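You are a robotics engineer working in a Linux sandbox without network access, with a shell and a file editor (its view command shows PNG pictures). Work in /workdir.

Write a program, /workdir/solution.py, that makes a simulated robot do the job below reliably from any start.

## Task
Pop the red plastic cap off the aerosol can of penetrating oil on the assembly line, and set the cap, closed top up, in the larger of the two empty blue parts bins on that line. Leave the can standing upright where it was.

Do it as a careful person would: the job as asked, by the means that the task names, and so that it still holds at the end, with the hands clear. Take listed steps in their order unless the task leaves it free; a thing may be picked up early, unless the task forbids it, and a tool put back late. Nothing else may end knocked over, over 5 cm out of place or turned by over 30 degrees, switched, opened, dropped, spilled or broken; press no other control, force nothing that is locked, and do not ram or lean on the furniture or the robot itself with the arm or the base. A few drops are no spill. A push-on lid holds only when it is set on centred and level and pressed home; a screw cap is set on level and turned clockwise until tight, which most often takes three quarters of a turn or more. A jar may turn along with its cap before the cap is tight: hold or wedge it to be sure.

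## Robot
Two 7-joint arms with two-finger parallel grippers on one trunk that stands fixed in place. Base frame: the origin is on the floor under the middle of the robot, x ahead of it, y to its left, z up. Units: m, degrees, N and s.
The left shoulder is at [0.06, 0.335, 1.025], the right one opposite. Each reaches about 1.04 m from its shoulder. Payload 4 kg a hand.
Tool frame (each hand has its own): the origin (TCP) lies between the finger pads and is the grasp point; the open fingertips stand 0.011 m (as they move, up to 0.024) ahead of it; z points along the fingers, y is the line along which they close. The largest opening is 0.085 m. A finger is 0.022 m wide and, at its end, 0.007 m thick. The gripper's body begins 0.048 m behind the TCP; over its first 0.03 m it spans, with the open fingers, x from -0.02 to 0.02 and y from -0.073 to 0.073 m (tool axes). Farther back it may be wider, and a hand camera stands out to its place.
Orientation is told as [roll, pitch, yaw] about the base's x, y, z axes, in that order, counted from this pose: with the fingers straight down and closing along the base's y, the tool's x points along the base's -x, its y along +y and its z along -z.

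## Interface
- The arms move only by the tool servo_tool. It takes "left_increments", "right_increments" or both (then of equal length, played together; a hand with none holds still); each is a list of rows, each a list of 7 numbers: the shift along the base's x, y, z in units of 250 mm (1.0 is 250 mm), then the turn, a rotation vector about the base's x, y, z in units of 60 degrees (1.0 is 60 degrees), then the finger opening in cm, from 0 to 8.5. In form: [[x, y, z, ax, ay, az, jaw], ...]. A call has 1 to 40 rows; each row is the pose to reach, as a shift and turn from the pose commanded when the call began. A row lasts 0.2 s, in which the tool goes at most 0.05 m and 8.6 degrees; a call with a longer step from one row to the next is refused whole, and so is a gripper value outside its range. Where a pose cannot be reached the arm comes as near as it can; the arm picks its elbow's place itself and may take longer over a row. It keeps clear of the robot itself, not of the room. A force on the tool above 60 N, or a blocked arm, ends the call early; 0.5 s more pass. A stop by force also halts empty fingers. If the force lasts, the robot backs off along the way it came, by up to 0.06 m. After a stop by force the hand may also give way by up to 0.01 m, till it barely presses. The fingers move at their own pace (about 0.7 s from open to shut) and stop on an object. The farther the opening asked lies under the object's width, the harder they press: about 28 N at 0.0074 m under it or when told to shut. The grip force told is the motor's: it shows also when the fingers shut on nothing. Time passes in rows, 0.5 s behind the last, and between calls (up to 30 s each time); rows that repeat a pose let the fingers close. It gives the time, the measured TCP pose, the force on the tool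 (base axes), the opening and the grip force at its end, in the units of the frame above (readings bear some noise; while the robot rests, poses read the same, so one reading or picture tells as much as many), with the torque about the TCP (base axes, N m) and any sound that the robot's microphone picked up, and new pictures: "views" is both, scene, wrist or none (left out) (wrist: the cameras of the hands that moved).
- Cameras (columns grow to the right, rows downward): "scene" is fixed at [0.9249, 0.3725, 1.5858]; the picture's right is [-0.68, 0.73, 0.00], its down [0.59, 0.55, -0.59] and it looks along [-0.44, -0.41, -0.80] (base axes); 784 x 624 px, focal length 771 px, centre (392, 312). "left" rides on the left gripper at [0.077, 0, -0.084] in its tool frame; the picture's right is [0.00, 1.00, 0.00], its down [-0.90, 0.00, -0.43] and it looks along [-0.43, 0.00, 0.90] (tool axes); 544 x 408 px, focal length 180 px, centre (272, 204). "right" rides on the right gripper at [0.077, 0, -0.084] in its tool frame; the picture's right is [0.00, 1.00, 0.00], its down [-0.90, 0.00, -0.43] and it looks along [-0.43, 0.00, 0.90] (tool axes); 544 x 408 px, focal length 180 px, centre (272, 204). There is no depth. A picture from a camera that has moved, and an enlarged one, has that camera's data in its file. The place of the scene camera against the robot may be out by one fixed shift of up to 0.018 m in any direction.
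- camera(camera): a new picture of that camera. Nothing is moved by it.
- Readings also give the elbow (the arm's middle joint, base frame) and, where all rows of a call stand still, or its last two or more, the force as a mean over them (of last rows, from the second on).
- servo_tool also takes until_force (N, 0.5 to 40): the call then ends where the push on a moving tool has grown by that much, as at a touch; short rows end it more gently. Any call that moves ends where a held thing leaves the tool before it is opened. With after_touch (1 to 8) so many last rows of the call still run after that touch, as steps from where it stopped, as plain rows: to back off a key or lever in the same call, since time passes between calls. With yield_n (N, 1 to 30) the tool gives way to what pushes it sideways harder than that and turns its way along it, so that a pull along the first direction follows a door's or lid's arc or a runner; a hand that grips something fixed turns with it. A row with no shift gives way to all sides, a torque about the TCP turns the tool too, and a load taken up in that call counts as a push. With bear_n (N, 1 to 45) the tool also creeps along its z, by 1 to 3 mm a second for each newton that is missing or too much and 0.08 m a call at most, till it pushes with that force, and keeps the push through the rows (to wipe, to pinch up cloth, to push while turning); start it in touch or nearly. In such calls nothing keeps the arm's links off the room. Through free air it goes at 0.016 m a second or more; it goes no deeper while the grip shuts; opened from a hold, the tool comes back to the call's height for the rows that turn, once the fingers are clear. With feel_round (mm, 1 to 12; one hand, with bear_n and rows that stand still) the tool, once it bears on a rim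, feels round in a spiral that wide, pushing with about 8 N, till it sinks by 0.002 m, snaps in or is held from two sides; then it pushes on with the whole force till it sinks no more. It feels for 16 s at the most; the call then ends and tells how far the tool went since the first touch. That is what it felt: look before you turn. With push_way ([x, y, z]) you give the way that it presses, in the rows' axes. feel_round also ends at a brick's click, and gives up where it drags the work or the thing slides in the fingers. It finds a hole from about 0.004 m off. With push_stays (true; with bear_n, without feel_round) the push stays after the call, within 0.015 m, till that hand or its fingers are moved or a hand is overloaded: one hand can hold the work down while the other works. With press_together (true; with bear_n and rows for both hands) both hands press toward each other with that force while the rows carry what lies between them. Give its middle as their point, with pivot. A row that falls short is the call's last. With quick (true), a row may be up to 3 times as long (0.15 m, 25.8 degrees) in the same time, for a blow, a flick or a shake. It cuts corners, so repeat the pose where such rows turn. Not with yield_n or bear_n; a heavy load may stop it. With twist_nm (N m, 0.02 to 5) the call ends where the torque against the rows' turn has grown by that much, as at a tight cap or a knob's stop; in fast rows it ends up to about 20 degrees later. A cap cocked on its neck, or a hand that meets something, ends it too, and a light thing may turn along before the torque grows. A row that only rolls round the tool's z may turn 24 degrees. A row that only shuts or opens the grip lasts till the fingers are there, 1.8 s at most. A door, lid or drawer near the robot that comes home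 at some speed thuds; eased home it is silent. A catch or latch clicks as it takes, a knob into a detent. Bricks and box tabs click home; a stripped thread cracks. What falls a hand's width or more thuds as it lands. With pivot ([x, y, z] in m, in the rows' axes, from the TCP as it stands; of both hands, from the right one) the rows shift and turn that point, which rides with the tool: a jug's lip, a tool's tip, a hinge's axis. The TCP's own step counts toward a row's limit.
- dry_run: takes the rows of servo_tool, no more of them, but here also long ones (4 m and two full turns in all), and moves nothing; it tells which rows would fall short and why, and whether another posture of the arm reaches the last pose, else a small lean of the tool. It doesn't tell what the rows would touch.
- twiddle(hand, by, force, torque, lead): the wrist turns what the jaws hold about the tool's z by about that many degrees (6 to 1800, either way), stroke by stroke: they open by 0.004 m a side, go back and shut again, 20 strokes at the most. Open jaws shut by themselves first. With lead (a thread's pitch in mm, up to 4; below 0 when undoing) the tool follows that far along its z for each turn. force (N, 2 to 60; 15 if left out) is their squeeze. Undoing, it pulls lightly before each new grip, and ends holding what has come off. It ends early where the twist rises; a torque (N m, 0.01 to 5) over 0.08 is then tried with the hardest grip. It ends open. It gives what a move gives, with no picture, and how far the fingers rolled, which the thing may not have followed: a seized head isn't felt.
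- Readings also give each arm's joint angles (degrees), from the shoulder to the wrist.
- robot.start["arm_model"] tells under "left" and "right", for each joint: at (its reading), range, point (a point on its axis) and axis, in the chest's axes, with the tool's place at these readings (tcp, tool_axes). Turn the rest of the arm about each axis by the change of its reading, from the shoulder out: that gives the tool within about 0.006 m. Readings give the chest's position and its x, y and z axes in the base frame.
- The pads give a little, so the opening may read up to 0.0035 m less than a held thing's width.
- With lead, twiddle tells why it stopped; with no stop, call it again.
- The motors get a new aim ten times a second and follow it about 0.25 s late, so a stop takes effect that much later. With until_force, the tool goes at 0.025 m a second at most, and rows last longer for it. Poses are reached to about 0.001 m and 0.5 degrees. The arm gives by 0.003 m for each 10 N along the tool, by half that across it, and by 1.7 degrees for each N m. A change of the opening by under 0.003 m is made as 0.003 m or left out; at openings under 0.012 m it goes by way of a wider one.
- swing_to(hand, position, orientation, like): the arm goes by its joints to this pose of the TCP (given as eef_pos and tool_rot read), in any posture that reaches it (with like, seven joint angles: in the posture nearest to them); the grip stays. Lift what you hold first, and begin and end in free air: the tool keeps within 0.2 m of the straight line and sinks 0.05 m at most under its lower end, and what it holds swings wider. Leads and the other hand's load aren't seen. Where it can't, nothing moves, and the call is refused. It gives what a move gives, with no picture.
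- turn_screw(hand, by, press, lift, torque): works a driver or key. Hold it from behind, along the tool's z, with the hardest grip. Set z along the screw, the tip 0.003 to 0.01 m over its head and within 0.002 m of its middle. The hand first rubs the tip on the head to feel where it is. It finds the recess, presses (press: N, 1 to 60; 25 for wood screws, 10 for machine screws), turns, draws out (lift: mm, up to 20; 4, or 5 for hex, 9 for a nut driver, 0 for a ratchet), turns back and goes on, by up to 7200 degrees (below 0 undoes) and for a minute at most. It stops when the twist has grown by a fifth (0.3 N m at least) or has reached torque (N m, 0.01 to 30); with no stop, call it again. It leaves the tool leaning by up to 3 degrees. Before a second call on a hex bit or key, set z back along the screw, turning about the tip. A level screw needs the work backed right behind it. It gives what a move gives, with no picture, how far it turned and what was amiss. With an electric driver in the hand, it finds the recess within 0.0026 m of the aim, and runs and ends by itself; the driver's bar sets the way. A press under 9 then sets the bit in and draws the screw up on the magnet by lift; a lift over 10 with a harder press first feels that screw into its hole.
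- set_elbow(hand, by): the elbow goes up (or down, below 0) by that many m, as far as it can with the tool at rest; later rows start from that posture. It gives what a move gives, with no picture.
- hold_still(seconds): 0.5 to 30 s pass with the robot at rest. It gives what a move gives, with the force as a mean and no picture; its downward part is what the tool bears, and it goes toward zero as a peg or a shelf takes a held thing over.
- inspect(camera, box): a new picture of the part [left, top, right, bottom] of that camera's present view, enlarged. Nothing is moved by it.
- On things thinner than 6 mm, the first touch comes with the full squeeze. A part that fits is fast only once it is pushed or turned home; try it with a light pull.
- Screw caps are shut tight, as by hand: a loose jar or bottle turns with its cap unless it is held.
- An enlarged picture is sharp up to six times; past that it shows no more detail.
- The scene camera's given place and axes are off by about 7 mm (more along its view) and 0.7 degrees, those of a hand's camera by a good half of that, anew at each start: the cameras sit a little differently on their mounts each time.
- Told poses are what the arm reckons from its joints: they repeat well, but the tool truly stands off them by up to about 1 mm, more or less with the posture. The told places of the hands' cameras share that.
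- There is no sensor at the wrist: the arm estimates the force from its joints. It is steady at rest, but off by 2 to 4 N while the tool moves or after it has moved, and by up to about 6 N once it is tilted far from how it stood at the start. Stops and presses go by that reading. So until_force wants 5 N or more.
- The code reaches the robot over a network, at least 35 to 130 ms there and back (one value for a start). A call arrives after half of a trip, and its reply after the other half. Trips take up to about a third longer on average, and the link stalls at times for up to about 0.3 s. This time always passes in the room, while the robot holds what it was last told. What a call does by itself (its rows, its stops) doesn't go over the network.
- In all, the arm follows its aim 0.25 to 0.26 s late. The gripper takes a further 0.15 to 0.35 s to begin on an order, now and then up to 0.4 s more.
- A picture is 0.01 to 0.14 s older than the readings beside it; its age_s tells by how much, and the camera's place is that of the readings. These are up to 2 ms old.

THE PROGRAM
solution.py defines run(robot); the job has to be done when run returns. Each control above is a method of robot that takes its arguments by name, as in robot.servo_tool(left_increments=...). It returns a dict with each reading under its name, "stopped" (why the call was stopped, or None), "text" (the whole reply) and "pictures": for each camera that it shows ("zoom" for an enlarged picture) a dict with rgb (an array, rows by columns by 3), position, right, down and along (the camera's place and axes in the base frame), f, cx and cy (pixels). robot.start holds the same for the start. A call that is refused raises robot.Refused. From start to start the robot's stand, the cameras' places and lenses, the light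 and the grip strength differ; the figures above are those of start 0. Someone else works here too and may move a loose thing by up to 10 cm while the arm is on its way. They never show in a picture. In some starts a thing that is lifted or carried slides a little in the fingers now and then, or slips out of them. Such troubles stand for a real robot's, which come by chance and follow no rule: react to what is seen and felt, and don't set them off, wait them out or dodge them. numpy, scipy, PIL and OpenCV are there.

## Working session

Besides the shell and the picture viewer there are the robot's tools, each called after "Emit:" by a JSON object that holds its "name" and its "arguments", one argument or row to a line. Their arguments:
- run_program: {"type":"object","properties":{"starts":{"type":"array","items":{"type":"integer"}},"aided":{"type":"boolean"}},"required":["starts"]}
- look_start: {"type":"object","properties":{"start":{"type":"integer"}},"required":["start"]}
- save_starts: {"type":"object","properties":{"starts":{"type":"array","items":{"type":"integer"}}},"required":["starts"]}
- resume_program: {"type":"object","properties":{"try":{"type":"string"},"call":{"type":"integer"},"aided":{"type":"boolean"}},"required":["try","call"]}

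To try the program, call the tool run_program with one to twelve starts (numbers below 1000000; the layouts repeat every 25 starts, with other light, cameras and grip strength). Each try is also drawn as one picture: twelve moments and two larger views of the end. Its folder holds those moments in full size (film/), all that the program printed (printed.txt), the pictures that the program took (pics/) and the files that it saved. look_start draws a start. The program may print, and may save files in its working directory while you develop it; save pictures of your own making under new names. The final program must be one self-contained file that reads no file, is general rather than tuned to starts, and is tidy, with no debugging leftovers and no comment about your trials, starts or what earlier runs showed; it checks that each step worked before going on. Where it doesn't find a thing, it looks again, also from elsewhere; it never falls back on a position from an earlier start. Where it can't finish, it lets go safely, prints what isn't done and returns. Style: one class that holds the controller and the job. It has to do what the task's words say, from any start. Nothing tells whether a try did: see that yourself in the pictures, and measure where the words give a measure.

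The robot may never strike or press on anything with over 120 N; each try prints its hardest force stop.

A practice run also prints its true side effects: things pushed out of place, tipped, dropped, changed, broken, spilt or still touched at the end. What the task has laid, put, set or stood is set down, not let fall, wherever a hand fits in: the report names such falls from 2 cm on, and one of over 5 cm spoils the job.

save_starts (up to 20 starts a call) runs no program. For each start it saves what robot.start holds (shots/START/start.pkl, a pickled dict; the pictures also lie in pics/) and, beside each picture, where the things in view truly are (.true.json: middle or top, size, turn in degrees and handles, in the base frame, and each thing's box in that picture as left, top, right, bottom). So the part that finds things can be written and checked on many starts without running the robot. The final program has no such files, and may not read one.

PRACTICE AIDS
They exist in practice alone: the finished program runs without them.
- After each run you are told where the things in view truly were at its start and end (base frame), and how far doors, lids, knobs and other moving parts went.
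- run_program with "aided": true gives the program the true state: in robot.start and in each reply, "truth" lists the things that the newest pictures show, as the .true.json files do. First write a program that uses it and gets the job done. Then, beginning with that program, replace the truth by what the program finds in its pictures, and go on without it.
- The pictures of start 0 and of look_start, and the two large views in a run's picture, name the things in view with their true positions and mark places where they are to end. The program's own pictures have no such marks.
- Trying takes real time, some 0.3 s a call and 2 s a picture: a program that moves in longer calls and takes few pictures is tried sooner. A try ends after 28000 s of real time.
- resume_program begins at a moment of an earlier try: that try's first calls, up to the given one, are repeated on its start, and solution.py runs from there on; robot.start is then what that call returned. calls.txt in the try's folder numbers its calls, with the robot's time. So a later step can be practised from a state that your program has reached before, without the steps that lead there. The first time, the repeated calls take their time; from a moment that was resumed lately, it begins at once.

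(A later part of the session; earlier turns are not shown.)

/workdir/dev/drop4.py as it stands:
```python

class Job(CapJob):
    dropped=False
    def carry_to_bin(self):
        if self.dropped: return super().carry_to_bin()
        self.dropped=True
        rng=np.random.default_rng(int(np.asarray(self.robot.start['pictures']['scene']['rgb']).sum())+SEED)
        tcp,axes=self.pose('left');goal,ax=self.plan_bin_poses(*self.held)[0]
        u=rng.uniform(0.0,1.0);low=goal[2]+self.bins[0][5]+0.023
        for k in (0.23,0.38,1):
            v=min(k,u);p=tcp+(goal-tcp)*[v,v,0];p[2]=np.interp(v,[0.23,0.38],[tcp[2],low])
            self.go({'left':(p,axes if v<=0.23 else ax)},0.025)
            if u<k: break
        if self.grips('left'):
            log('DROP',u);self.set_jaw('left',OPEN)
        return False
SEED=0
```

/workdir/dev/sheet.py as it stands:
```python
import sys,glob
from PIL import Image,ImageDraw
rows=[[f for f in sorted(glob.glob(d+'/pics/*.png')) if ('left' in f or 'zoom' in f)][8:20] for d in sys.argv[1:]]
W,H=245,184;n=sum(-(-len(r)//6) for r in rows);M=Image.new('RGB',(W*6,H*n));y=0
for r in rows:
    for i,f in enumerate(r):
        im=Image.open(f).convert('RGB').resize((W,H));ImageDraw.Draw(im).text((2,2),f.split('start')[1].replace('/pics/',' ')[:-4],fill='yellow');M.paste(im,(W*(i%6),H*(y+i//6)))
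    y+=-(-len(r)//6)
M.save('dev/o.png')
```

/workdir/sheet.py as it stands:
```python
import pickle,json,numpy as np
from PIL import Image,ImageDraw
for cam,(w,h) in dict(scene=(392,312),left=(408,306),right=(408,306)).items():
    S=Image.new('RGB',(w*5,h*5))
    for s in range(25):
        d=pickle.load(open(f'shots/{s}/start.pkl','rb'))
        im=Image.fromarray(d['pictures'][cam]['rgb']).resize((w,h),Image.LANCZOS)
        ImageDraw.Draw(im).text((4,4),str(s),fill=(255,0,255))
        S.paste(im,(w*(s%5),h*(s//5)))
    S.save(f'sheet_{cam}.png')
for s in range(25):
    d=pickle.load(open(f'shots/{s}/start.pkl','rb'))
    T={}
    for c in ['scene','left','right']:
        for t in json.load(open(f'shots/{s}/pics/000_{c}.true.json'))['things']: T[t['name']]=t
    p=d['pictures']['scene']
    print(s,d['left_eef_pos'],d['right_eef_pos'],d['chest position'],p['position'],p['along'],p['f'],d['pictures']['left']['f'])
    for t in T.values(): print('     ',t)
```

View /workdir/runs/049_start312/film.png

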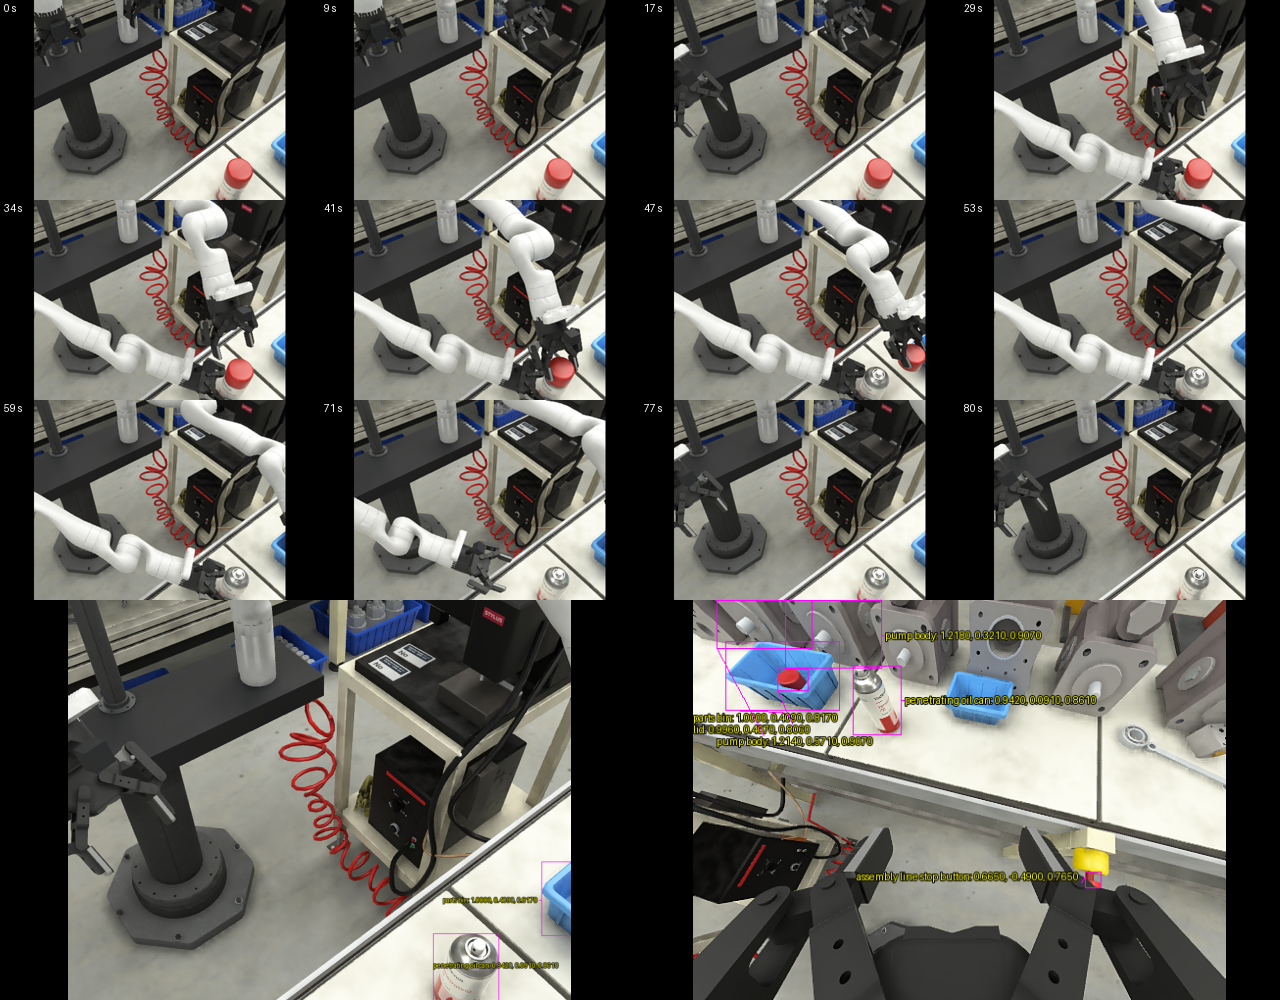

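Emit:
{"name": "run_program", "arguments": {
  "starts": [315,316,317,318,319,320,321,322,323,324,325,326]
}}

```text
start 315: the program ran to its end; ended at 78 s after 46 calls; force stops 0; side effects: none; picture: runs/050_start315/film.png
truly, at the start (base frame, m): penetrating oil can middle [0.89, 0.09, 0.861], turned 0.0 degrees
truly, at the end (base frame, m): penetrating oil can middle [0.892, 0.09, 0.861], turned -1.0 degrees; parts bin middle [0.95, 0.409, 0.817], turned 0.0 degrees; lid middle [0.949, 0.409, 0.806], turned 20.0 degrees; pump body middle [1.168, 0.321, 0.907], turned -93.0 degrees; pump body middle [1.164, 0.571, 0.907], turned -93.0 degrees
truly, parts that move: assembly line stop button slides from 0 (shut) to 10 (open) mm: 0 at the start, 0 to 0 on the way, 0 at the end
Done: the cap stands closed top up in the larger bin, and the can where it was.

start 316: the program ran to its end; ended at 79 s after 48 calls; force stops 0; side effects: none; picture: runs/050_start316/film.png
truly, at the start (base frame, m): penetrating oil can middle [0.94, 0.09, 0.861], turned 0.0 degrees
truly, at the end (base frame, m): penetrating oil can middle [0.942, 0.09, 0.861], turned 0.0 degrees; parts bin middle [1.0, 0.409, 0.817], turned 0.0 degrees; lid middle [0.998, 0.409, 0.806], turned 20.0 degrees; pump body middle [1.218, 0.321, 0.907], turned -93.0 degrees; pump body middle [1.214, 0.571, 0.907], turned -93.0 degrees; assembly line stop button middle [0.665, -0.49, 0.765], slid to 0.0 (shut 0.0, open 0.01)
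truly, parts that move: assembly line stop button slides from 0 (shut) to 10 (open) mm: 0 at the start, 0 to 0 on the way, 0 at the end
Done: the cap stands closed top up in the larger bin, and the can where it was.

start 317: the program ran to its end; ended at 77 s after 48 calls; force stops 0; side effects: none; picture: runs/050_start317/film.png
truly, at the start (base frame, m): penetrating oil can middle [0.89, 0.09, 0.861], turned 0.0 degrees
truly, at the end (base frame, m): penetrating oil can middle [0.892, 0.091, 0.861], turned 0.0 degrees; parts bin middle [0.95, 0.409, 0.817], turned 0.0 degrees; lid middle [0.949, 0.409, 0.806], turned 22.0 degrees; pump body middle [1.168, 0.321, 0.907], turned -93.0 degrees; pump body middle [1.164, 0.571, 0.907], turned -93.0 degrees
truly, parts that move: assembly line stop button slides from 0 (shut) to 10 (open) mm: 0 at the start, 0 to 0 on the way, 0 at the end
Done: the cap stands closed top up in the larger bin, and the can where it was.

start 318: the program ran to its end; ended at 78 s after 46 calls; force stops 0; side effects: none; picture: runs/050_start318/film.png
truly, at the start (base frame, m): penetrating oil can middle [0.94, 0.09, 0.861], turned 0.0 degrees
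truly, at the end (base frame, m): penetrating oil can middle [0.943, 0.09, 0.861], turned 0.0 degrees; parts bin middle [1.0, 0.409, 0.817], turned 0.0 degrees; lid middle [0.994, 0.407, 0.806], turned 17.0 degrees; pump body middle [1.218, 0.321, 0.907], turned -93.0 degrees; pump body middle [1.214, 0.571, 0.907], turned -93.0 degrees; assembly line stop button middle [0.665, -0.49, 0.765], slid to 0.0 (shut 0.0, open 0.01)
truly, parts that move: marking machine head slides from -7 (shut) to 22 (open) mm: 0 at the start, 0 to 0 on the way, 0 at the end; assembly line stop button slides from 0 (shut) to 10 (open) mm: 0 at the start, 0 to 0 on the way, 0 at the end
Done: the cap stands closed top up in the larger bin, and the can where it was.

start 319: the program ran to its end; ended at 111 s after 59 calls; force stops 0; side effects: none; picture: runs/050_start319/film.png
truly, at the start (base frame, m): penetrating oil can middle [0.89, 0.09, 0.861], turned 0.0 degrees
truly, at the end (base frame, m): penetrating oil can middle [0.892, 0.091, 0.861], turned -1.0 degrees; parts bin middle [0.951, 0.409, 0.817], turned 0.0 degrees; lid middle [0.96, 0.41, 0.806], turned 20.0 degrees; pump body middle [1.168, 0.321, 0.907], turned -93.0 degrees; pump body middle [1.164, 0.571, 0.907], turned -93.0 degrees
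truly, parts that move: assembly line stop button slides from 0 (shut) to 10 (open) mm: 0 at the start, 0 to 0 on the way, 0 at the end
Done: the cap stands closed top up in the larger bin, and the can where it was.

start 320: the program ran to its end; ended at 77 s after 46 calls; force stops 0; side effects: none; picture: runs/050_start320/film.png
truly, at the start (base frame, m): penetrating oil can middle [0.94, 0.09, 0.861], turned 0.0 degrees
truly, at the end (base frame, m): penetrating oil can middle [0.943, 0.09, 0.861], turned 0.0 degrees; parts bin middle [1.0, 0.409, 0.817], turned 0.0 degrees; lid middle [0.997, 0.408, 0.806], turned 20.0 degrees; pump body middle [1.218, 0.321, 0.907], turned -93.0 degrees; pump body middle [1.214, 0.571, 0.907], turned -93.0 degrees; assembly line stop button middle [0.665, -0.49, 0.765], slid to 0.0 (shut 0.0, open 0.01)
truly, parts that move: assembly line stop button slides from 0 (shut) to 10 (open) mm: 0 at the start, 0 to 0 on the way, 0 at the end
Done: the cap stands closed top up in the larger bin, and the can where it was.

start 321: the program ran to its end; ended at 72 s after 46 calls; force stops 0; side effects: none; picture: runs/050_start321/film.png
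truly, at the start (base frame, m): penetrating oil can middle [0.89, 0.09, 0.861], turned 0.0 degrees; marking machine head middle [0.465, 0.699, 0.972], slid to 0.0 (shut -0.007, open 0.022)
truly, at the end (base frame, m): penetrating oil can middle [0.893, 0.089, 0.861], turned -2.0 degrees; parts bin middle [0.95, 0.409, 0.817], turned 0.0 degrees; lid middle [0.949, 0.408, 0.806], turned 20.0 degrees; pump body middle [1.168, 0.321, 0.907], turned -93.0 degrees; pump body middle [1.164, 0.571, 0.907], turned -93.0 degrees
truly, parts that move: marking machine head slides from -7 (shut) to 22 (open) mm: 0 at the start, 0 to 0 on the way, 0 at the end; assembly line stop button slides from 0 (shut) to 10 (open) mm: 0 at the start, 0 to 0 on the way, 0 at the end
Done: the cap stands closed top up in the larger bin, and the can where it was.

start 322: the program ran to its end; ended at 81 s after 48 calls; force stops 0; side effects: none; picture: runs/050_start322/film.png
truly, at the start (base frame, m): penetrating oil can middle [0.89, 0.09, 0.861], turned 0.0 degrees
truly, at the end (base frame, m): penetrating oil can middle [0.892, 0.09, 0.861], turned -1.0 degrees; parts bin middle [0.95, 0.409, 0.817], turned 0.0 degrees; lid middle [0.951, 0.408, 0.806], turned 21.0 degrees; pump body middle [1.168, 0.321, 0.907], turned -93.0 degrees; pump body middle [1.164, 0.571, 0.907], turned -93.0 degrees
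truly, parts that move: assembly line stop button slides from 0 (shut) to 10 (open) mm: 0 at the start, 0 to 0 on the way, 0 at the end
Done: the cap stands closed top up in the larger bin, and the can where it was.

start 323: the program ran to its end; ended at 76 s after 46 calls; force stops 0; side effects: none; picture: runs/050_start323/film.png
truly, at the start (base frame, m): penetrating oil can middle [0.89, 0.09, 0.861], turned 0.0 degrees
truly, at the end (base frame, m): penetrating oil can middle [0.892, 0.09, 0.861], turned -1.0 degrees; parts bin middle [0.95, 0.409, 0.817], turned 0.0 degrees; lid middle [0.945, 0.411, 0.806], turned 21.0 degrees; pump body middle [1.168, 0.321, 0.907], turned -93.0 degrees; pump body middle [1.164, 0.571, 0.907], turned -93.0 degrees
truly, parts that move: assembly line stop button slides from 0 (shut) to 10 (open) mm: 0 at the start, 0 to 0 on the way, 0 at the end
Done: the cap stands closed top up in the larger bin, and the can where it was.

start 324: the program ran to its end; ended at 79 s after 48 calls; force stops 0; side effects: none; picture: runs/050_start324/film.png
truly, at the start (base frame, m): penetrating oil can middle [0.89, 0.09, 0.861], turned 0.0 degrees
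truly, at the end (base frame, m): penetrating oil can middle [0.891, 0.091, 0.861], turned -1.0 degrees; parts bin middle [0.95, 0.409, 0.817], turned 0.0 degrees; lid middle [0.946, 0.407, 0.806], turned 20.0 degrees; pump body middle [1.168, 0.321, 0.907], turned -93.0 degrees; pump body middle [1.164, 0.571, 0.907], turned -93.0 degrees
truly, parts that move: assembly line stop button slides from 0 (shut) to 10 (open) mm: 0 at the start, 0 to 0 on the way, 0 at the end
Done: the cap stands closed top up in the larger bin, and the can where it was.

start 325: the program ran to its end; ended at 73 s after 46 calls; force stops 0; side effects: none; picture: runs/050_start325/film.png
truly, at the start (base frame, m): penetrating oil can middle [0.84, 0.09, 0.861], turned 0.0 degrees; marking machine head middle [0.415, 0.699, 0.972], slid to 0.0 (shut -0.007, open 0.022); lid middle [0.84, 0.09, 0.933], turned 0.0 degrees
truly, at the end (base frame, m): penetrating oil can middle [0.841, 0.091, 0.861], turned 0.0 degrees; parts bin middle [0.9, 0.409, 0.817], turned 0.0 degrees; lid middle [0.896, 0.408, 0.806], turned 18.0 degrees; pump body middle [1.118, 0.321, 0.907], turned -93.0 degrees; pump body middle [1.114, 0.571, 0.907], turned -93.0 degrees; parts bin middle [0.965, -0.145, 0.81], turned 0.0 degrees; assembly line stop button middle [0.565, -0.49, 0.765], slid to 0.0 (shut 0.0, open 0.01)
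truly, parts that move: marking machine head slides from -7 (shut) to 22 (open) mm: 0 at the start, 0 to 0 on the way, 0 at the end; assembly line stop button slides from 0 (shut) to 10 (open) mm: 0 at the start, 0 to 0 on the way, 0 at the end
Done: the cap stands closed top up in the larger bin, and the can where it was.

start 326: the program ran to its end; ended at 73 s after 46 calls; force stops 0; side effects: none; picture: runs/050_start326/film.png
truly, at the start (base frame, m): penetrating oil can middle [0.94, 0.09, 0.861], turned 0.0 degrees
truly, at the end (base frame, m): penetrating oil can middle [0.941, 0.091, 0.861], turned 0.0 degrees; parts bin middle [1.0, 0.409, 0.817], turned 0.0 degrees; lid middle [1.0, 0.409, 0.806], turned 20.0 degrees; pump body middle [1.218, 0.321, 0.907], turned -93.0 degrees; pump body middle [1.214, 0.571, 0.907], turned -93.0 degrees; assembly line stop button middle [0.665, -0.49, 0.765], slid to 0.0 (shut 0.0, open 0.01)
truly, parts that move: assembly line stop button slides from 0 (shut) to 10 (open) mm: 0 at the start, 0 to 0 on the way, 0 at the end
Done: the cap stands closed top up in the larger bin, and the can where it was.
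```

Emit:
{"name": "run_program", "arguments": {
  "starts": [327,328,329,330,331,332,333,334,335,336,337,338]
}}

```text
start 327: the program ran to its end; ended at 76 s after 46 calls; force stops 0; side effects: none; picture: runs/051_start327/film.png
truly, at the start (base frame, m): penetrating oil can middle [0.89, 0.09, 0.861], turned 0.0 degrees
truly, at the end (base frame, m): penetrating oil can middle [0.892, 0.089, 0.861], turned -1.0 degrees; parts bin middle [0.95, 0.409, 0.817], turned 0.0 degrees; lid middle [0.947, 0.408, 0.806], turned 20.0 degrees; pump body middle [1.168, 0.321, 0.907], turned -93.0 degrees; pump body middle [1.164, 0.571, 0.907], turned -93.0 degrees
truly, parts that move: assembly line stop button slides from 0 (shut) to 10 (open) mm: 0 at the start, 0 to 0 on the way, 0 at the end
Done: the cap stands closed top up in the larger bin, and the can where it was.

start 328: the program ran to its end; ended at 79 s after 48 calls; force stops 0; side effects: none; picture: runs/051_start328/film.png
truly, at the start (base frame, m): penetrating oil can middle [0.84, 0.09, 0.861], turned 0.0 degrees
truly, at the end (base frame, m): penetrating oil can middle [0.841, 0.091, 0.861], turned -1.0 degrees; parts bin middle [0.9, 0.409, 0.817], turned 0.0 degrees; lid middle [0.897, 0.408, 0.806], turned 21.0 degrees; pump body middle [1.118, 0.321, 0.907], turned -93.0 degrees; pump body middle [1.114, 0.571, 0.907], turned -93.0 degrees; parts bin middle [0.965, -0.145, 0.81], turned 0.0 degrees
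truly, parts that move: assembly line stop button slides from 0 (shut) to 10 (open) mm: 0 at the start, 0 to 0 on the way, 0 at the end
Done: the cap stands closed top up in the larger bin, and the can where it was.

start 329: the program ran to its end; ended at 72 s after 45 calls; force stops 0; side effects: none; picture: runs/051_start329/film.png
truly, at the start (base frame, m): penetrating oil can middle [0.94, 0.09, 0.861], turned 0.0 degrees
truly, at the end (base frame, m): penetrating oil can middle [0.942, 0.089, 0.861], turned -1.0 degrees; parts bin middle [1.0, 0.409, 0.817], turned 0.0 degrees; lid middle [0.996, 0.41, 0.806], turned 20.0 degrees; pump body middle [1.218, 0.321, 0.907], turned -93.0 degrees; pump body middle [1.214, 0.571, 0.907], turned -93.0 degrees; assembly line stop button middle [0.665, -0.49, 0.765], slid to 0.0 (shut 0.0, open 0.01)
truly, parts that move: marking machine head slides from -7 (shut) to 22 (open) mm: 0 at the start, 0 to 0 on the way, 0 at the end; assembly line stop button slides from 0 (shut) to 10 (open) mm: 0 at the start, 0 to 0 on the way, 0 at the end
Done: the cap stands closed top up in the larger bin, and the can where it was.

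start 330: the program ran to its end; ended at 79 s after 47 calls; force stops 0; side effects: none; picture: runs/051_start330/film.png
truly, at the start (base frame, m): penetrating oil can middle [0.89, 0.09, 0.861], turned 0.0 degrees
truly, at the end (base frame, m): penetrating oil can middle [0.892, 0.09, 0.861], turned -1.0 degrees; parts bin middle [0.95, 0.409, 0.817], turned 0.0 degrees; lid middle [0.948, 0.41, 0.806], turned 20.0 degrees; pump body middle [1.168, 0.321, 0.907], turned -93.0 degrees; pump body middle [1.164, 0.571, 0.907], turned -93.0 degrees
truly, parts that move: assembly line stop button slides from 0 (shut) to 10 (open) mm: 0 at the start, 0 to 0 on the way, 0 at the end
Done: the cap stands closed top up in the larger bin, and the can where it was.

start 331: the program ran to its end; ended at 72 s after 45 calls; force stops 0; side effects: none; picture: runs/051_start331/film.png
truly, at the start (base frame, m): penetrating oil can middle [0.84, 0.09, 0.861], turned 0.0 degrees
truly, at the end (base frame, m): penetrating oil can middle [0.843, 0.09, 0.861], turned -2.0 degrees; parts bin middle [0.9, 0.409, 0.817], turned 0.0 degrees; lid middle [0.897, 0.41, 0.806], turned 12.0 degrees; pump body middle [1.118, 0.321, 0.907], turned -93.0 degrees; pump body middle [1.114, 0.571, 0.907], turned -93.0 degrees; parts bin middle [0.965, -0.145, 0.81], turned 0.0 degrees; assembly line stop button middle [0.565, -0.49, 0.765], slid to 0.0 (shut 0.0, open 0.01)
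truly, parts that move: assembly line stop button slides from 0 (shut) to 10 (open) mm: 0 at the start, 0 to 0 on the way, 0 at the end
Done: the cap stands closed top up in the larger bin, and the can where it was.

start 332: the program ran to its end; ended at 82 s after 48 calls; force stops 0; side effects: none; picture: runs/051_start332/film.png
truly, at the start (base frame, m): penetrating oil can middle [0.94, 0.09, 0.861], turned 0.0 degrees
truly, at the end (base frame, m): penetrating oil can middle [0.942, 0.09, 0.861], turned 0.0 degrees; parts bin middle [1.0, 0.409, 0.817], turned 0.0 degrees; lid middle [0.999, 0.407, 0.806], turned 19.0 degrees; pump body middle [1.218, 0.321, 0.907], turned -93.0 degrees; pump body middle [1.214, 0.571, 0.907], turned -93.0 degrees; assembly line stop button middle [0.665, -0.49, 0.765], slid to 0.0 (shut 0.0, open 0.01)
truly, parts that move: assembly line stop button slides from 0 (shut) to 10 (open) mm: 0 at the start, 0 to 0 on the way, 0 at the end
Done: the cap stands closed top up in the larger bin, and the can where it was.

start 333: the program ran to its end; ended at 75 s after 45 calls; force stops 0; side effects: none; picture: runs/051_start333/film.png
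truly, at the start (base frame, m): penetrating oil can middle [0.89, 0.09, 0.861], turned 0.0 degrees
truly, at the end (base frame, m): penetrating oil can middle [0.891, 0.091, 0.861], turned 0.0 degrees; parts bin middle [0.95, 0.409, 0.817], turned 0.0 degrees; lid middle [0.949, 0.41, 0.806], turned 21.0 degrees; pump body middle [1.168, 0.321, 0.907], turned -93.0 degrees; pump body middle [1.164, 0.571, 0.907], turned -93.0 degrees
truly, parts that move: assembly line stop button slides from 0 (shut) to 10 (open) mm: 0 at the start, 0 to 0 on the way, 0 at the end
Done: the cap stands closed top up in the larger bin, and the can where it was.

start 334: the program ran to its end; ended at 79 s after 45 calls; force stops 0; side effects: none; picture: runs/051_start334/film.png
truly, at the start (base frame, m): penetrating oil can middle [0.84, 0.09, 0.861], turned 0.0 degrees
truly, at the end (base frame, m): penetrating oil can middle [0.843, 0.09, 0.861], turned -1.0 degrees; parts bin middle [0.9, 0.409, 0.817], turned 0.0 degrees; lid middle [0.895, 0.407, 0.806], turned 16.0 degrees; pump body middle [1.118, 0.321, 0.907], turned -93.0 degrees; pump body middle [1.114, 0.571, 0.907], turned -93.0 degrees; parts bin middle [0.965, -0.145, 0.81], turned 0.0 degrees; assembly line stop button middle [0.565, -0.49, 0.765], slid to 0.0 (shut 0.0, open 0.01)
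truly, parts that move: assembly line stop button slides from 0 (shut) to 10 (open) mm: 0 at the start, 0 to 0 on the way, 0 at the end
Done: the cap stands closed top up in the larger bin, and the can where it was.

start 335: the program ran to its end; ended at 74 s after 46 calls; force stops 0; side effects: none; picture: runs/051_start335/film.png
truly, at the start (base frame, m): penetrating oil can middle [0.94, 0.09, 0.861], turned 0.0 degrees; marking machine head middle [0.515, 0.699, 0.972], slid to 0.0 (shut -0.007, open 0.022); name plate middle [0.29, 0.565, 0.791], turned 0.0 degrees
truly, at the end (base frame, m): penetrating oil can middle [0.942, 0.09, 0.861], turned -1.0 degrees; parts bin middle [1.0, 0.409, 0.817], turned 0.0 degrees; lid middle [0.998, 0.409, 0.806], turned 19.0 degrees; pump body middle [1.218, 0.321, 0.907], turned -93.0 degrees; pump body middle [1.214, 0.571, 0.907], turned -93.0 degrees; assembly line stop button middle [0.665, -0.49, 0.765], slid to 0.0 (shut 0.0, open 0.01)
truly, parts that move: marking machine head slides from -7 (shut) to 22 (open) mm: 0 at the start, 0 to 0 on the way, 0 at the end; assembly line stop button slides from 0 (shut) to 10 (open) mm: 0 at the start, 0 to 0 on the way, 0 at the end
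Done: the cap stands closed top up in the larger bin, and the can where it was.

start 336: the program ran to its end; ended at 74 s after 46 calls; force stops 0; side effects: none; picture: runs/051_start336/film.png
truly, at the start (base frame, m): penetrating oil can middle [0.89, 0.09, 0.861], turned 0.0 degrees
truly, at the end (base frame, m): penetrating oil can middle [0.892, 0.091, 0.861], turned 0.0 degrees; parts bin middle [0.95, 0.409, 0.817], turned 0.0 degrees; lid middle [0.949, 0.408, 0.806], turned 20.0 degrees; pump body middle [1.168, 0.321, 0.907], turned -93.0 degrees; pump body middle [1.164, 0.571, 0.907], turned -93.0 degrees
truly, parts that move: assembly line stop button slides from 0 (shut) to 10 (open) mm: 0 at the start, 0 to 0 on the way, 0 at the end
Done: the cap stands closed top up in the larger bin, and the can where it was.

start 337: the program ran to its end; ended at 82 s after 49 calls; force stops 0; side effects: none; picture: runs/051_start337/film.png
truly, at the start (base frame, m): penetrating oil can middle [0.94, 0.09, 0.861], turned 0.0 degrees
truly, at the end (base frame, m): penetrating oil can middle [0.941, 0.091, 0.861], turned 0.0 degrees; parts bin middle [1.0, 0.409, 0.817], turned 0.0 degrees; lid middle [0.997, 0.409, 0.806], turned 17.0 degrees; pump body middle [1.218, 0.321, 0.907], turned -93.0 degrees; pump body middle [1.214, 0.571, 0.907], turned -93.0 degrees; assembly line stop button middle [0.665, -0.49, 0.765], slid to 0.0 (shut 0.0, open 0.01)
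truly, parts that move: assembly line stop button slides from 0 (shut) to 10 (open) mm: 0 at the start, 0 to 0 on the way, 0 at the end
Done: the cap stands closed top up in the larger bin, and the can where it was.

start 338: the program ran to its end; ended at 72 s after 46 calls; force stops 0; side effects: none; picture: runs/051_start338/film.png
truly, at the start (base frame, m): penetrating oil can middle [0.89, 0.09, 0.861], turned 0.0 degrees; marking machine head middle [0.465, 0.699, 0.972], slid to 0.0 (shut -0.007, open 0.022)
truly, at the end (base frame, m): penetrating oil can middle [0.893, 0.09, 0.861], turned -1.0 degrees; parts bin middle [0.95, 0.409, 0.817], turned 0.0 degrees; lid middle [0.947, 0.408, 0.806], turned 17.0 degrees; pump body middle [1.168, 0.321, 0.907], turned -93.0 degrees; pump body middle [1.164, 0.571, 0.907], turned -93.0 degrees
truly, parts that move: marking machine head slides from -7 (shut) to 22 (open) mm: 0 at the start, 0 to 0 on the way, 0 at the end; assembly line stop button slides from 0 (shut) to 10 (open) mm: 0 at the start, 0 to 0 on the way, 0 at the end
Done: the cap stands closed top up in the larger bin, and the can where it was.
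```

```bash
cd /workdir && cut -c1-220 runs/050_start319/calls.txt | sed -n 25,62p; cat runs/050_start319/printed.txt; python dev/sheet.py runs/050_start319; grep -il "left the tool\|thud" runs/049_start*/calls.txt runs/05[01]_start*/calls.txt; cmp solution.py dev/main.py && echo same
```

```text
25 44.9 s servo_tool
26 45.0 s camera
27 47.0 s servo_tool
28 49.5 s servo_tool
29 51.9 s servo_tool
30 53.5 s servo_tool
31 56.1 s servo_tool
32 58.3 s servo_tool
33 58.4 s camera
34 61.8 s servo_tool
35 61.9 s camera
36 64.9 s servo_tool
37 66.3 s servo_tool
38 66.5 s camera
39 67.4 s inspect
40 74.9 s servo_tool
41 82.5 s servo_tool
42 82.6 s camera
43 86.1 s servo_tool
44 88.0 s servo_tool
45 89.6 s servo_tool
46 89.7 s camera
47 91.6 s servo_tool
48 93.8 s servo_tool
49 93.9 s camera
50 95.8 s servo_tool
51 99.0 s servo_tool
52 101.1 s servo_tool
53 103.1 s servo_tool
54 105.0 s servo_tool
55 105.1 s camera
56 107.7 s servo_tool
57 109.5 s servo_tool
58 109.6 s camera
59 110.5 s inspect
Done: the cap stands closed top up in the larger bin, and the can where it was.
same
```

View /workdir/runs/050_start319/film.png

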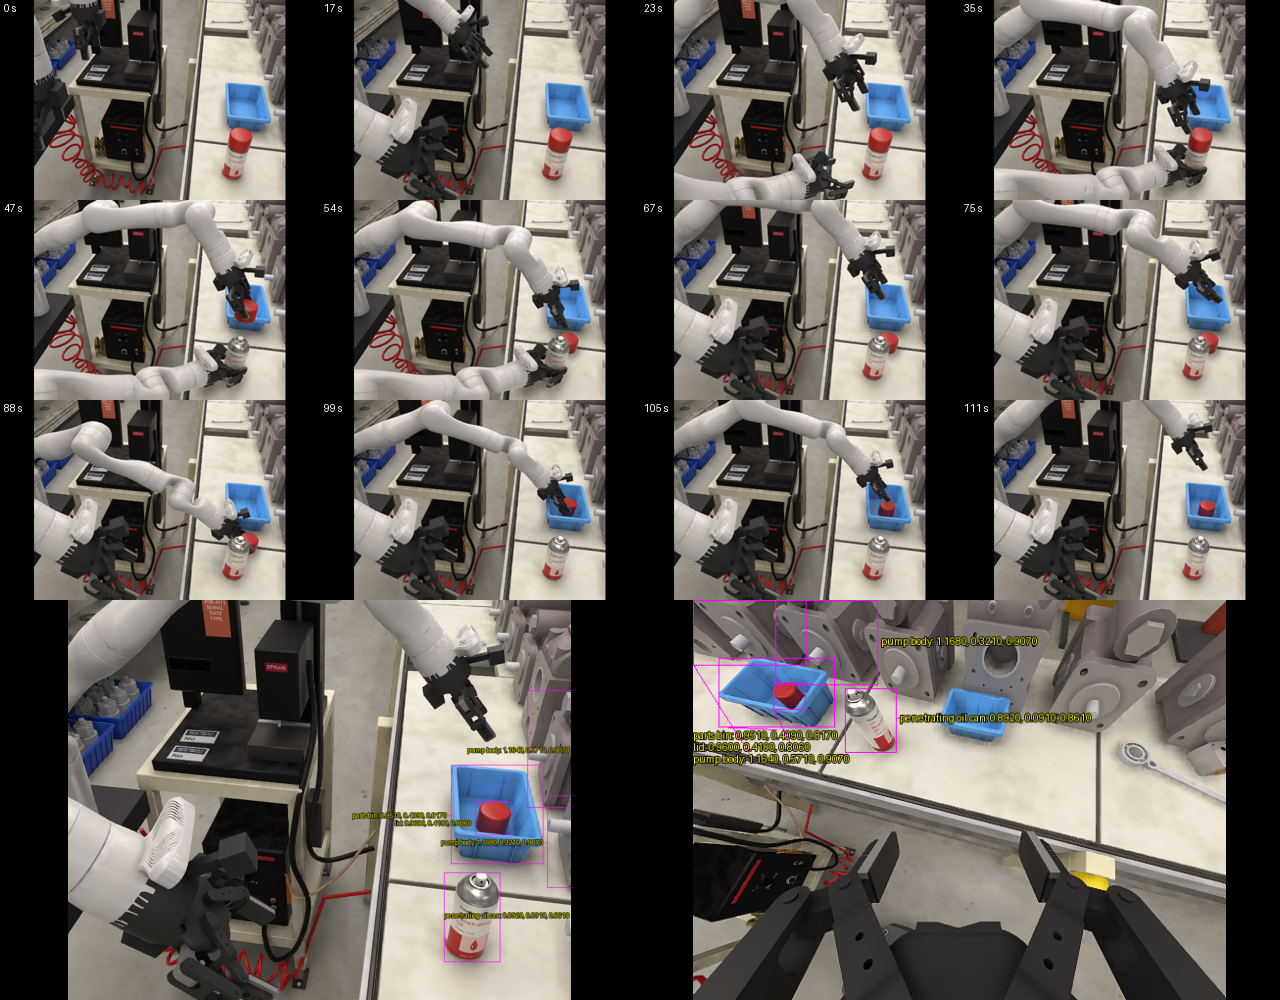

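```bash
cd /workdir && cat dev/main.py dev/drop4.py dev/trace.py > solution.py && python -c "import solution"
```

```text
(no output)
```

Emit:
{"name": "run_program", "arguments": {
  "starts": [1,4,7,10,12,14,2,5,0,3],
  "aided": true
}}

```text
start 1: the program ran to its end; ended at 103 s after 60 calls; force stops 0; side effects: none; picture: runs/052_start1/film.png
truly, at the start (base frame, m): penetrating oil can middle [0.94, 0.09, 0.861], turned 0.0 degrees
truly, at the end (base frame, m): penetrating oil can middle [0.94, 0.09, 0.861], turned 0.0 degrees; parts bin middle [1.001, 0.409, 0.817], turned 0.0 degrees; lid middle [1.014, 0.408, 0.806], turned 61.0 degrees; pump body middle [1.218, 0.321, 0.907], turned -93.0 degrees; pump body middle [1.214, 0.571, 0.907], turned -93.0 degrees; assembly line stop button middle [0.665, -0.49, 0.765], slid to 0.0 (shut 0.0, open 0.01)
truly, parts that move: assembly line stop button slides from 0 (shut) to 10 (open) mm: 0 at the start, 0 to 0 on the way, 0 at the end
Done: the cap stands closed top up in the larger bin, and the can where it was.

start 4: the program ran to its end; ended at 187 s after 97 calls; force stops 0; side effects: none; picture: runs/052_start4/film.png
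truly, at the start (base frame, m): penetrating oil can middle [0.94, 0.09, 0.861], turned 0.0 degrees
truly, at the end (base frame, m): penetrating oil can middle [0.941, 0.089, 0.861], turned -1.0 degrees; parts bin middle [1.0, 0.409, 0.817], turned 0.0 degrees; lid middle [0.997, 0.408, 0.806], turned 38.0 degrees; pump body middle [1.218, 0.321, 0.907], turned -93.0 degrees; pump body middle [1.214, 0.571, 0.907], turned -93.0 degrees; assembly line stop button middle [0.665, -0.49, 0.765], slid to 0.0 (shut 0.0, open 0.01)
truly, parts that move: marking machine head slides from -7 (shut) to 22 (open) mm: 0 at the start, 0 to 0 on the way, 0 at the end; assembly line stop button slides from 0 (shut) to 10 (open) mm: 0 at the start, 0 to 0 on the way, 0 at the end
Done: the cap stands closed top up in the larger bin, and the can where it was.

start 7: the program ran to its end; ended at 70 s after 43 calls; force stops 0; side effects: none; picture: runs/052_start7/film.png
truly, at the start (base frame, m): penetrating oil can middle [0.94, 0.09, 0.861], turned 0.0 degrees
truly, at the end (base frame, m): penetrating oil can middle [0.941, 0.089, 0.861], turned -1.0 degrees; lid middle [0.984, 0.345, 0.806], turned 16.0 degrees; parts bin middle [1.0, 0.409, 0.817], turned 0.0 degrees; pump body middle [1.218, 0.321, 0.907], turned -93.0 degrees; pump body middle [1.214, 0.571, 0.907], turned -93.0 degrees; assembly line stop button middle [0.665, -0.49, 0.765], slid to 0.0 (shut 0.0, open 0.01); pump body middle [1.204, 0.071, 0.907], turned -93.0 degrees
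truly, parts that move: marking machine head slides from -7 (shut) to 22 (open) mm: 0 at the start, 0 to 0 on the way, 0 at the end; assembly line stop button slides from 0 (shut) to 10 (open) mm: 0 at the start, 0 to 0 on the way, 0 at the end
Not done: the cap stands in the bin, but it fell there; the left hand cannot get at the cap where it lies.

start 10: the program ran to its end; ended at 75 s after 50 calls; force stops 0; side effects: store lubricant can/cap on the floor; picture: runs/052_start10/film.png
truly, at the start (base frame, m): penetrating oil can middle [0.94, 0.09, 0.861], turned 0.0 degrees
truly, at the end (base frame, m): penetrating oil can middle [0.939, 0.091, 0.861], turned 0.0 degrees; marking machine head middle [0.515, 0.699, 0.972], slid to 0.0 (shut -0.007, open 0.022)
truly, parts that move: assembly line stop button slides from 0 (shut) to 10 (open) mm: 0 at the start, 0 to 0 on the way, 0 at the end; marking machine head slides from -7 (shut) to 22 (open) mm: 0 at the start, 0 to 0 on the way, 0 at the end
Not done: the cap is off the can but not set in the bin; the cap is not to be seen on the line.

start 12: the program ran to its end; ended at 64 s after 40 calls; force stops 0; side effects: none; picture: runs/052_start12/film.png
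truly, at the start (base frame, m): penetrating oil can middle [0.94, 0.09, 0.861], turned 0.0 degrees
truly, at the end (base frame, m): penetrating oil can middle [0.941, 0.089, 0.861], turned -1.0 degrees; parts bin middle [1.0, 0.409, 0.817], turned 0.0 degrees; lid middle [1.021, 0.358, 0.806], turned 15.0 degrees; pump body middle [1.218, 0.321, 0.907], turned -93.0 degrees; pump body middle [1.214, 0.571, 0.907], turned -93.0 degrees; assembly line stop button middle [0.665, -0.49, 0.765], slid to 0.0 (shut 0.0, open 0.01); pump body middle [1.204, 0.071, 0.907], turned -93.0 degrees
truly, parts that move: marking machine head slides from -7 (shut) to 22 (open) mm: 0 at the start, 0 to 0 on the way, 0 at the end; assembly line stop button slides from 0 (shut) to 10 (open) mm: 0 at the start, 0 to 0 on the way, 0 at the end
Not done: the cap stands in the bin, but it fell there; the left hand cannot get at the cap where it lies.

start 14: the program ran to its end; ended at 179 s after 97 calls; force stops 0; side effects: none; picture: runs/052_start14/film.png
truly, at the start (base frame, m): penetrating oil can middle [0.94, 0.09, 0.861], turned 0.0 degrees
truly, at the end (base frame, m): penetrating oil can middle [0.94, 0.09, 0.861], turned -1.0 degrees; parts bin middle [1.0, 0.409, 0.817], turned 0.0 degrees; lid middle [0.997, 0.408, 0.806], turned 41.0 degrees; pump body middle [1.218, 0.321, 0.907], turned -93.0 degrees; pump body middle [1.214, 0.571, 0.907], turned -93.0 degrees; assembly line stop button middle [0.665, -0.49, 0.765], slid to 0.0 (shut 0.0, open 0.01)
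truly, parts that move: assembly line stop button slides from 0 (shut) to 10 (open) mm: 0 at the start, 0 to 0 on the way, 0 at the end
Done: the cap stands closed top up in the larger bin, and the can where it was.

start 2: the program ran to its end; ended at 199 s after 99 calls; force stops 0; side effects: none; picture: runs/052_start2/film.png
truly, at the start (base frame, m): penetrating oil can middle [0.89, 0.09, 0.861], turned 0.0 degrees; marking machine head middle [0.465, 0.699, 0.972], slid to 0.0 (shut -0.007, open 0.022)
truly, at the end (base frame, m): penetrating oil can middle [0.89, 0.09, 0.861], turned 0.0 degrees; parts bin middle [0.951, 0.409, 0.817], turned 0.0 degrees; lid middle [0.943, 0.407, 0.806], turned -28.0 degrees; pump body middle [1.168, 0.321, 0.907], turned -93.0 degrees; pump body middle [1.164, 0.571, 0.907], turned -93.0 degrees
truly, parts that move: marking machine head slides from -7 (shut) to 22 (open) mm: 0 at the start, 0 to 0 on the way, 0 at the end; assembly line stop button slides from 0 (shut) to 10 (open) mm: 0 at the start, 0 to 0 on the way, 0 at the end
Done: the cap stands closed top up in the larger bin, and the can where it was.

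start 5: the program ran to its end; ended at 103 s after 60 calls; force stops 0; side effects: none; picture: runs/052_start5/film.png
truly, at the start (base frame, m): penetrating oil can middle [0.89, 0.09, 0.861], turned 0.0 degrees
truly, at the end (base frame, m): penetrating oil can middle [0.892, 0.089, 0.861], turned -1.0 degrees; parts bin middle [0.95, 0.409, 0.817], turned 0.0 degrees; lid middle [0.946, 0.409, 0.806], turned -4.0 degrees; pump body middle [1.168, 0.321, 0.907], turned -93.0 degrees; pump body middle [1.164, 0.571, 0.907], turned -93.0 degrees
truly, parts that move: assembly line stop button slides from 0 (shut) to 10 (open) mm: 0 at the start, 0 to 0 on the way, 0 at the end
Done: the cap stands closed top up in the larger bin, and the can where it was.

start 0: the program ran to its end; ended at 65 s after 40 calls; force stops 0; side effects: none; picture: runs/052_start0/film.png
truly, at the start (base frame, m): penetrating oil can middle [0.84, 0.09, 0.861], turned 0.0 degrees
truly, at the end (base frame, m): penetrating oil can middle [0.841, 0.089, 0.861], turned -2.0 degrees; lid middle [0.886, 0.352, 0.806], turned 17.0 degrees; parts bin middle [0.9, 0.409, 0.817], turned 0.0 degrees; pump body middle [1.118, 0.321, 0.907], turned -93.0 degrees; pump body middle [1.114, 0.571, 0.907], turned -93.0 degrees; parts bin middle [0.965, -0.145, 0.81], turned 0.0 degrees; assembly line stop button middle [0.565, -0.49, 0.765], slid to 0.0 (shut 0.0, open 0.01); pump body middle [1.104, 0.071, 0.907], turned -93.0 degrees
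truly, parts that move: assembly line stop button slides from 0 (shut) to 10 (open) mm: 0 at the start, 0 to 0 on the way, 0 at the end
Not done: the cap stands in the bin, but it fell there; the left hand cannot get at the cap where it lies.

start 3: the program ran to its end; ended at 183 s after 100 calls; force stops 0; side effects: none; picture: runs/052_start3/film.png
truly, at the start (base frame, m): penetrating oil can middle [0.84, 0.09, 0.861], turned 0.0 degrees
truly, at the end (base frame, m): penetrating oil can middle [0.84, 0.09, 0.861], turned -1.0 degrees; parts bin middle [0.9, 0.409, 0.817], turned 0.0 degrees; lid middle [0.894, 0.408, 0.806], turned 17.0 degrees; pump body middle [1.118, 0.321, 0.907], turned -93.0 degrees; pump body middle [1.114, 0.571, 0.907], turned -93.0 degrees; parts bin middle [0.965, -0.145, 0.81], turned 0.0 degrees
truly, parts that move: assembly line stop button slides from 0 (shut) to 10 (open) mm: 0 at the start, 0 to 0 on the way, 0 at the end
Done: the cap stands closed top up in the larger bin, and the can where it was.
```

```bash
cd /workdir && cp dev/main.py solution.py && python dev/summ.py runs/052_start* ; grep -n "plan_grips\|plan_regrip\|plan_bin" runs/052_start0/log.txt runs/052_start12/log.txt runs/052_start7/log.txt | cut -c1-250
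```

```text
== 052_start0 Not done
DROP 0.78
 found [[0.889,0.350,0.805],[0.0,0.0,1.0]] true [0.886,0.352,0.806],0,17.0
== 052_start1 Done: th
DROP 0.43
 found [[0.956,0.154,0.802],[0.0,0.0,1.0]] true [0.956,0.155,0.803],0,12.0
   grip c11 p40 h-43 x0.77 y-0.00 w0.065 o0.084 d0.030 True  H0.21 low 0.0008 [1.017,0.407,0.809],6,61.0
 found [[1.013,0.407,0.805],[0.0,0.0,1.0]] true [1.014,0.408,0.806],0,61.0
== 052_start10 Not done
DROP 0.11
== 052_start12 Not done
DROP 0.83
 found [[1.020,0.359,0.805],[0.0,0.0,1.0]] true [1.021,0.358,0.806],0,15.0
== 052_start14 Done: th
DROP 0.17
 found [[0.940,0.221,0.802],[-0.0,-0.0,-1.0]] true [0.941,0.222,0.803],180,-49.0 >p50 h32 x-0.32 y-0.56
   grip c-1 p20 h1 x0.94 y-0.00 w0.066 o0.085 d0.017 True  H0.14 low 0.0015 [0.916,0.203,0.814],88,170.0
 found [[0.910,0.203,0.812],[0.063,0.998,0.0]] true [0.913,0.204,0.813],91,-178.0 >p20 h-8 x0.94 y-0.00
   grip c1 p60 h-32 x-0.21 y0.45 w0.066 o0.085 d0.012 True  H0.09 low -0.001 [0.915,0.203,0.806],6,28.0
 found [[0.912,0.205,0.802],[0.0,0.0,1.0]] true [0.915,0.207,0.803],0,29.0
   grip c-4 p50 h-8 x0.64 y-0.00 w0.066 o0.085 d0.012 True  H0.14 low 0.0004 [0.998,0.408,0.807],3,41.0
 found [[0.995,0.407,0.805],[0.0,0.0,1.0]] true [0.997,0.408,0.806],0,41.0
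== 052_start2 Done: th
DROP 0.49
 found [[0.935,0.154,0.803],[-0.0,-0.0,-1.0]] true [0.919,0.248,0.906],0,21.0 >p45 h39 x-0.35 y-0.61
   grip c27 p20 h-43 x0.94 y-0.00 w0.065 o0.084 d0.030 True  H0.2 low 0.0011 [0.867,0.204,0.814],85,7.0
 found [[0.869,0.205,0.813],[-0.035,0.999,0.0]] true [0.87,0.206,0.813],90,2.0 >p25 h-9 x0.91 y-0.00
   grip c2 p55 h-41 x-0.37 y0.44 w0.066 o0.085 d0.012 True  H0.09 low -0.0017 [0.867,0.203,0.804],2,-35.0
 found [[0.865,0.202,0.803],[0.0,0.0,1.0]] true [0.866,0.203,0.803],0,-36.0
   grip c-3 p55 h-9 x0.57 y0.05 w0.066 o0.085 d0.012 True  H0.14 low -0.0001 [0.945,0.407,0.808],3,-28.0
 found [[0.943,0.406,0.806],[0.0,0.0,1.0]] true [0.943,0.407,0.806],0,-28.0
== 052_start3 Done: th
DROP 0.12
 found [[0.870,0.200,0.802],[-0.0,-0.0,-1.0]] true [0.869,0.199,0.803],180,-16.0 >p45 h38 x-0.35 y-0.61
   grip c5 p20 h-1 x0.94 y-0.00 w0.065 o0.084 d0.025 True  H0.15 low 0.0011 [0.816,0.203,0.815],85,16.0
 found [[0.821,0.204,0.812],[-0.063,0.998,0.0]] true [0.821,0.205,0.813],91,-3.0 >p25 h-10 x0.91 y-0.00
   grip c4 p55 h-41 x-0.37 y0.44 w0.066 o0.085 d0.012 True  H0.09 low 0.0017 [0.818,0.204,0.803],1,3.0
 found [[0.817,0.203,0.802],[0.0,0.0,1.0]] true [0.817,0.205,0.803],0,3.0
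   grip c-4 p60 h-9 x0.50 y-0.00 w0.066 o0.085 d0.012 True  H0.14 low 0.0006 [0.894,0.408,0.806],0,17.0
 found [[0.895,0.407,0.805],[0.0,0.0,1.0]] true [0.894,0.408,0.806],0,17.0
== 052_start4 Done: th
DROP 0.15
 found [[0.974,0.229,0.803],[-0.0,-0.0,-1.0]] true [0.972,0.232,0.803],180,-20.0 >p45 h32 x-0.35 y-0.61
   grip c6 p20 h18 x0.94 y-0.00 w0.065 o0.084 d0.025 True  H0.13 low 0.0027 [0.918,0.204,0.816],80,99.0
 found [[0.919,0.203,0.813],[0.025,0.999,0.0]] true [0.918,0.206,0.813],90,179.0 >p20 h-8 x0.94 y-0.00
   grip c1 p60 h-32 x-0.21 y0.45 w0.066 o0.085 d0.012 True  H0.09 low 0.001 [0.92,0.202,0.805],5,22.0
 found [[0.920,0.200,0.803],[0.0,0.0,1.0]] true [0.919,0.202,0.803],0,22.0
   grip c-4 p45 h-9 x0.71 y-0.00 w0.066 o0.085 d0.012 True  H0.14 low 0.0016 [0.997,0.408,0.807],2,38.0
 found [[0.999,0.406,0.806],[0.0,0.0,1.0]] true [0.997,0.408,0.806],0,38.0
== 052_start5 Done: th
DROP 0.46
 found [[0.863,0.194,0.802],[0.0,0.0,1.0]] true [0.863,0.195,0.803],0,-19.0
   grip c-4 p55 h-10 x0.57 y-0.00 w0.066 o0.085 d0.012 True  H0.14 low -0.002 [0.947,0.41,0.806],1,-6.0
 found [[0.946,0.409,0.805],[0.0,0.0,1.0]] true [0.946,0.409,0.806],0,-4.0
== 052_start7 Not done
DROP 0.80
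 found [[0.982,0.344,0.806],[0.0,0.0,1.0]] true [0.984,0.345,0.806],0,16.0
runs/052_start0/log.txt:35:plan_bin_poses [[-0.0084, 0.0001, 0.0124], [0.5606, -0.0058, -0.828]] -> list282 (0.3s)
runs/052_start0/log.txt:60:plan_grips [[0.8891, 0.3508, 0.8059], [0.0, 0.0, 1.0]] -> [] (2.5s)
runs/052_start0/log.txt:61:plan_regrip [[]] -> None (1.5s)
runs/052_start12/log.txt:35:plan_bin_poses [[-0.0104, 0.0, 0.0108], [0.6921, -0.0013, -0.7218]] -> list26 (0.1s)
runs/052_start12/log.txt:60:plan_grips [[1.0208, 0.3593, 0.8059], [0.0, 0.0, 1.0]] -> [] (0.6s)
runs/052_start12/log.txt:61:plan_regrip [[]] -> None (1.3s)
runs/052_start7/log.txt:38:plan_bin_poses [[-0.0103, 0.0001, 0.0109], [0.6845, -0.0038, -0.729]] -> list37 (0.1s)
runs/052_start7/log.txt:63:plan_grips [[0.9829, 0.344, 0.8063], [0.0, 0.0, 1.0]] -> [] (1.1s)
runs/052_start7/log.txt:64:plan_regrip [[]] -> None (1.2s)
```

```bash
cd /workdir && cmp solution.py dev/main_v6.py && echo "clean file in place" && grep -n "truth\|open(\|pickle\|log(" solution.py
```

```text
clean file in place
248:    brightness = np.mean([np.log(picture['rgb'].mean(2) + 20) for picture in pictures], 0)
```

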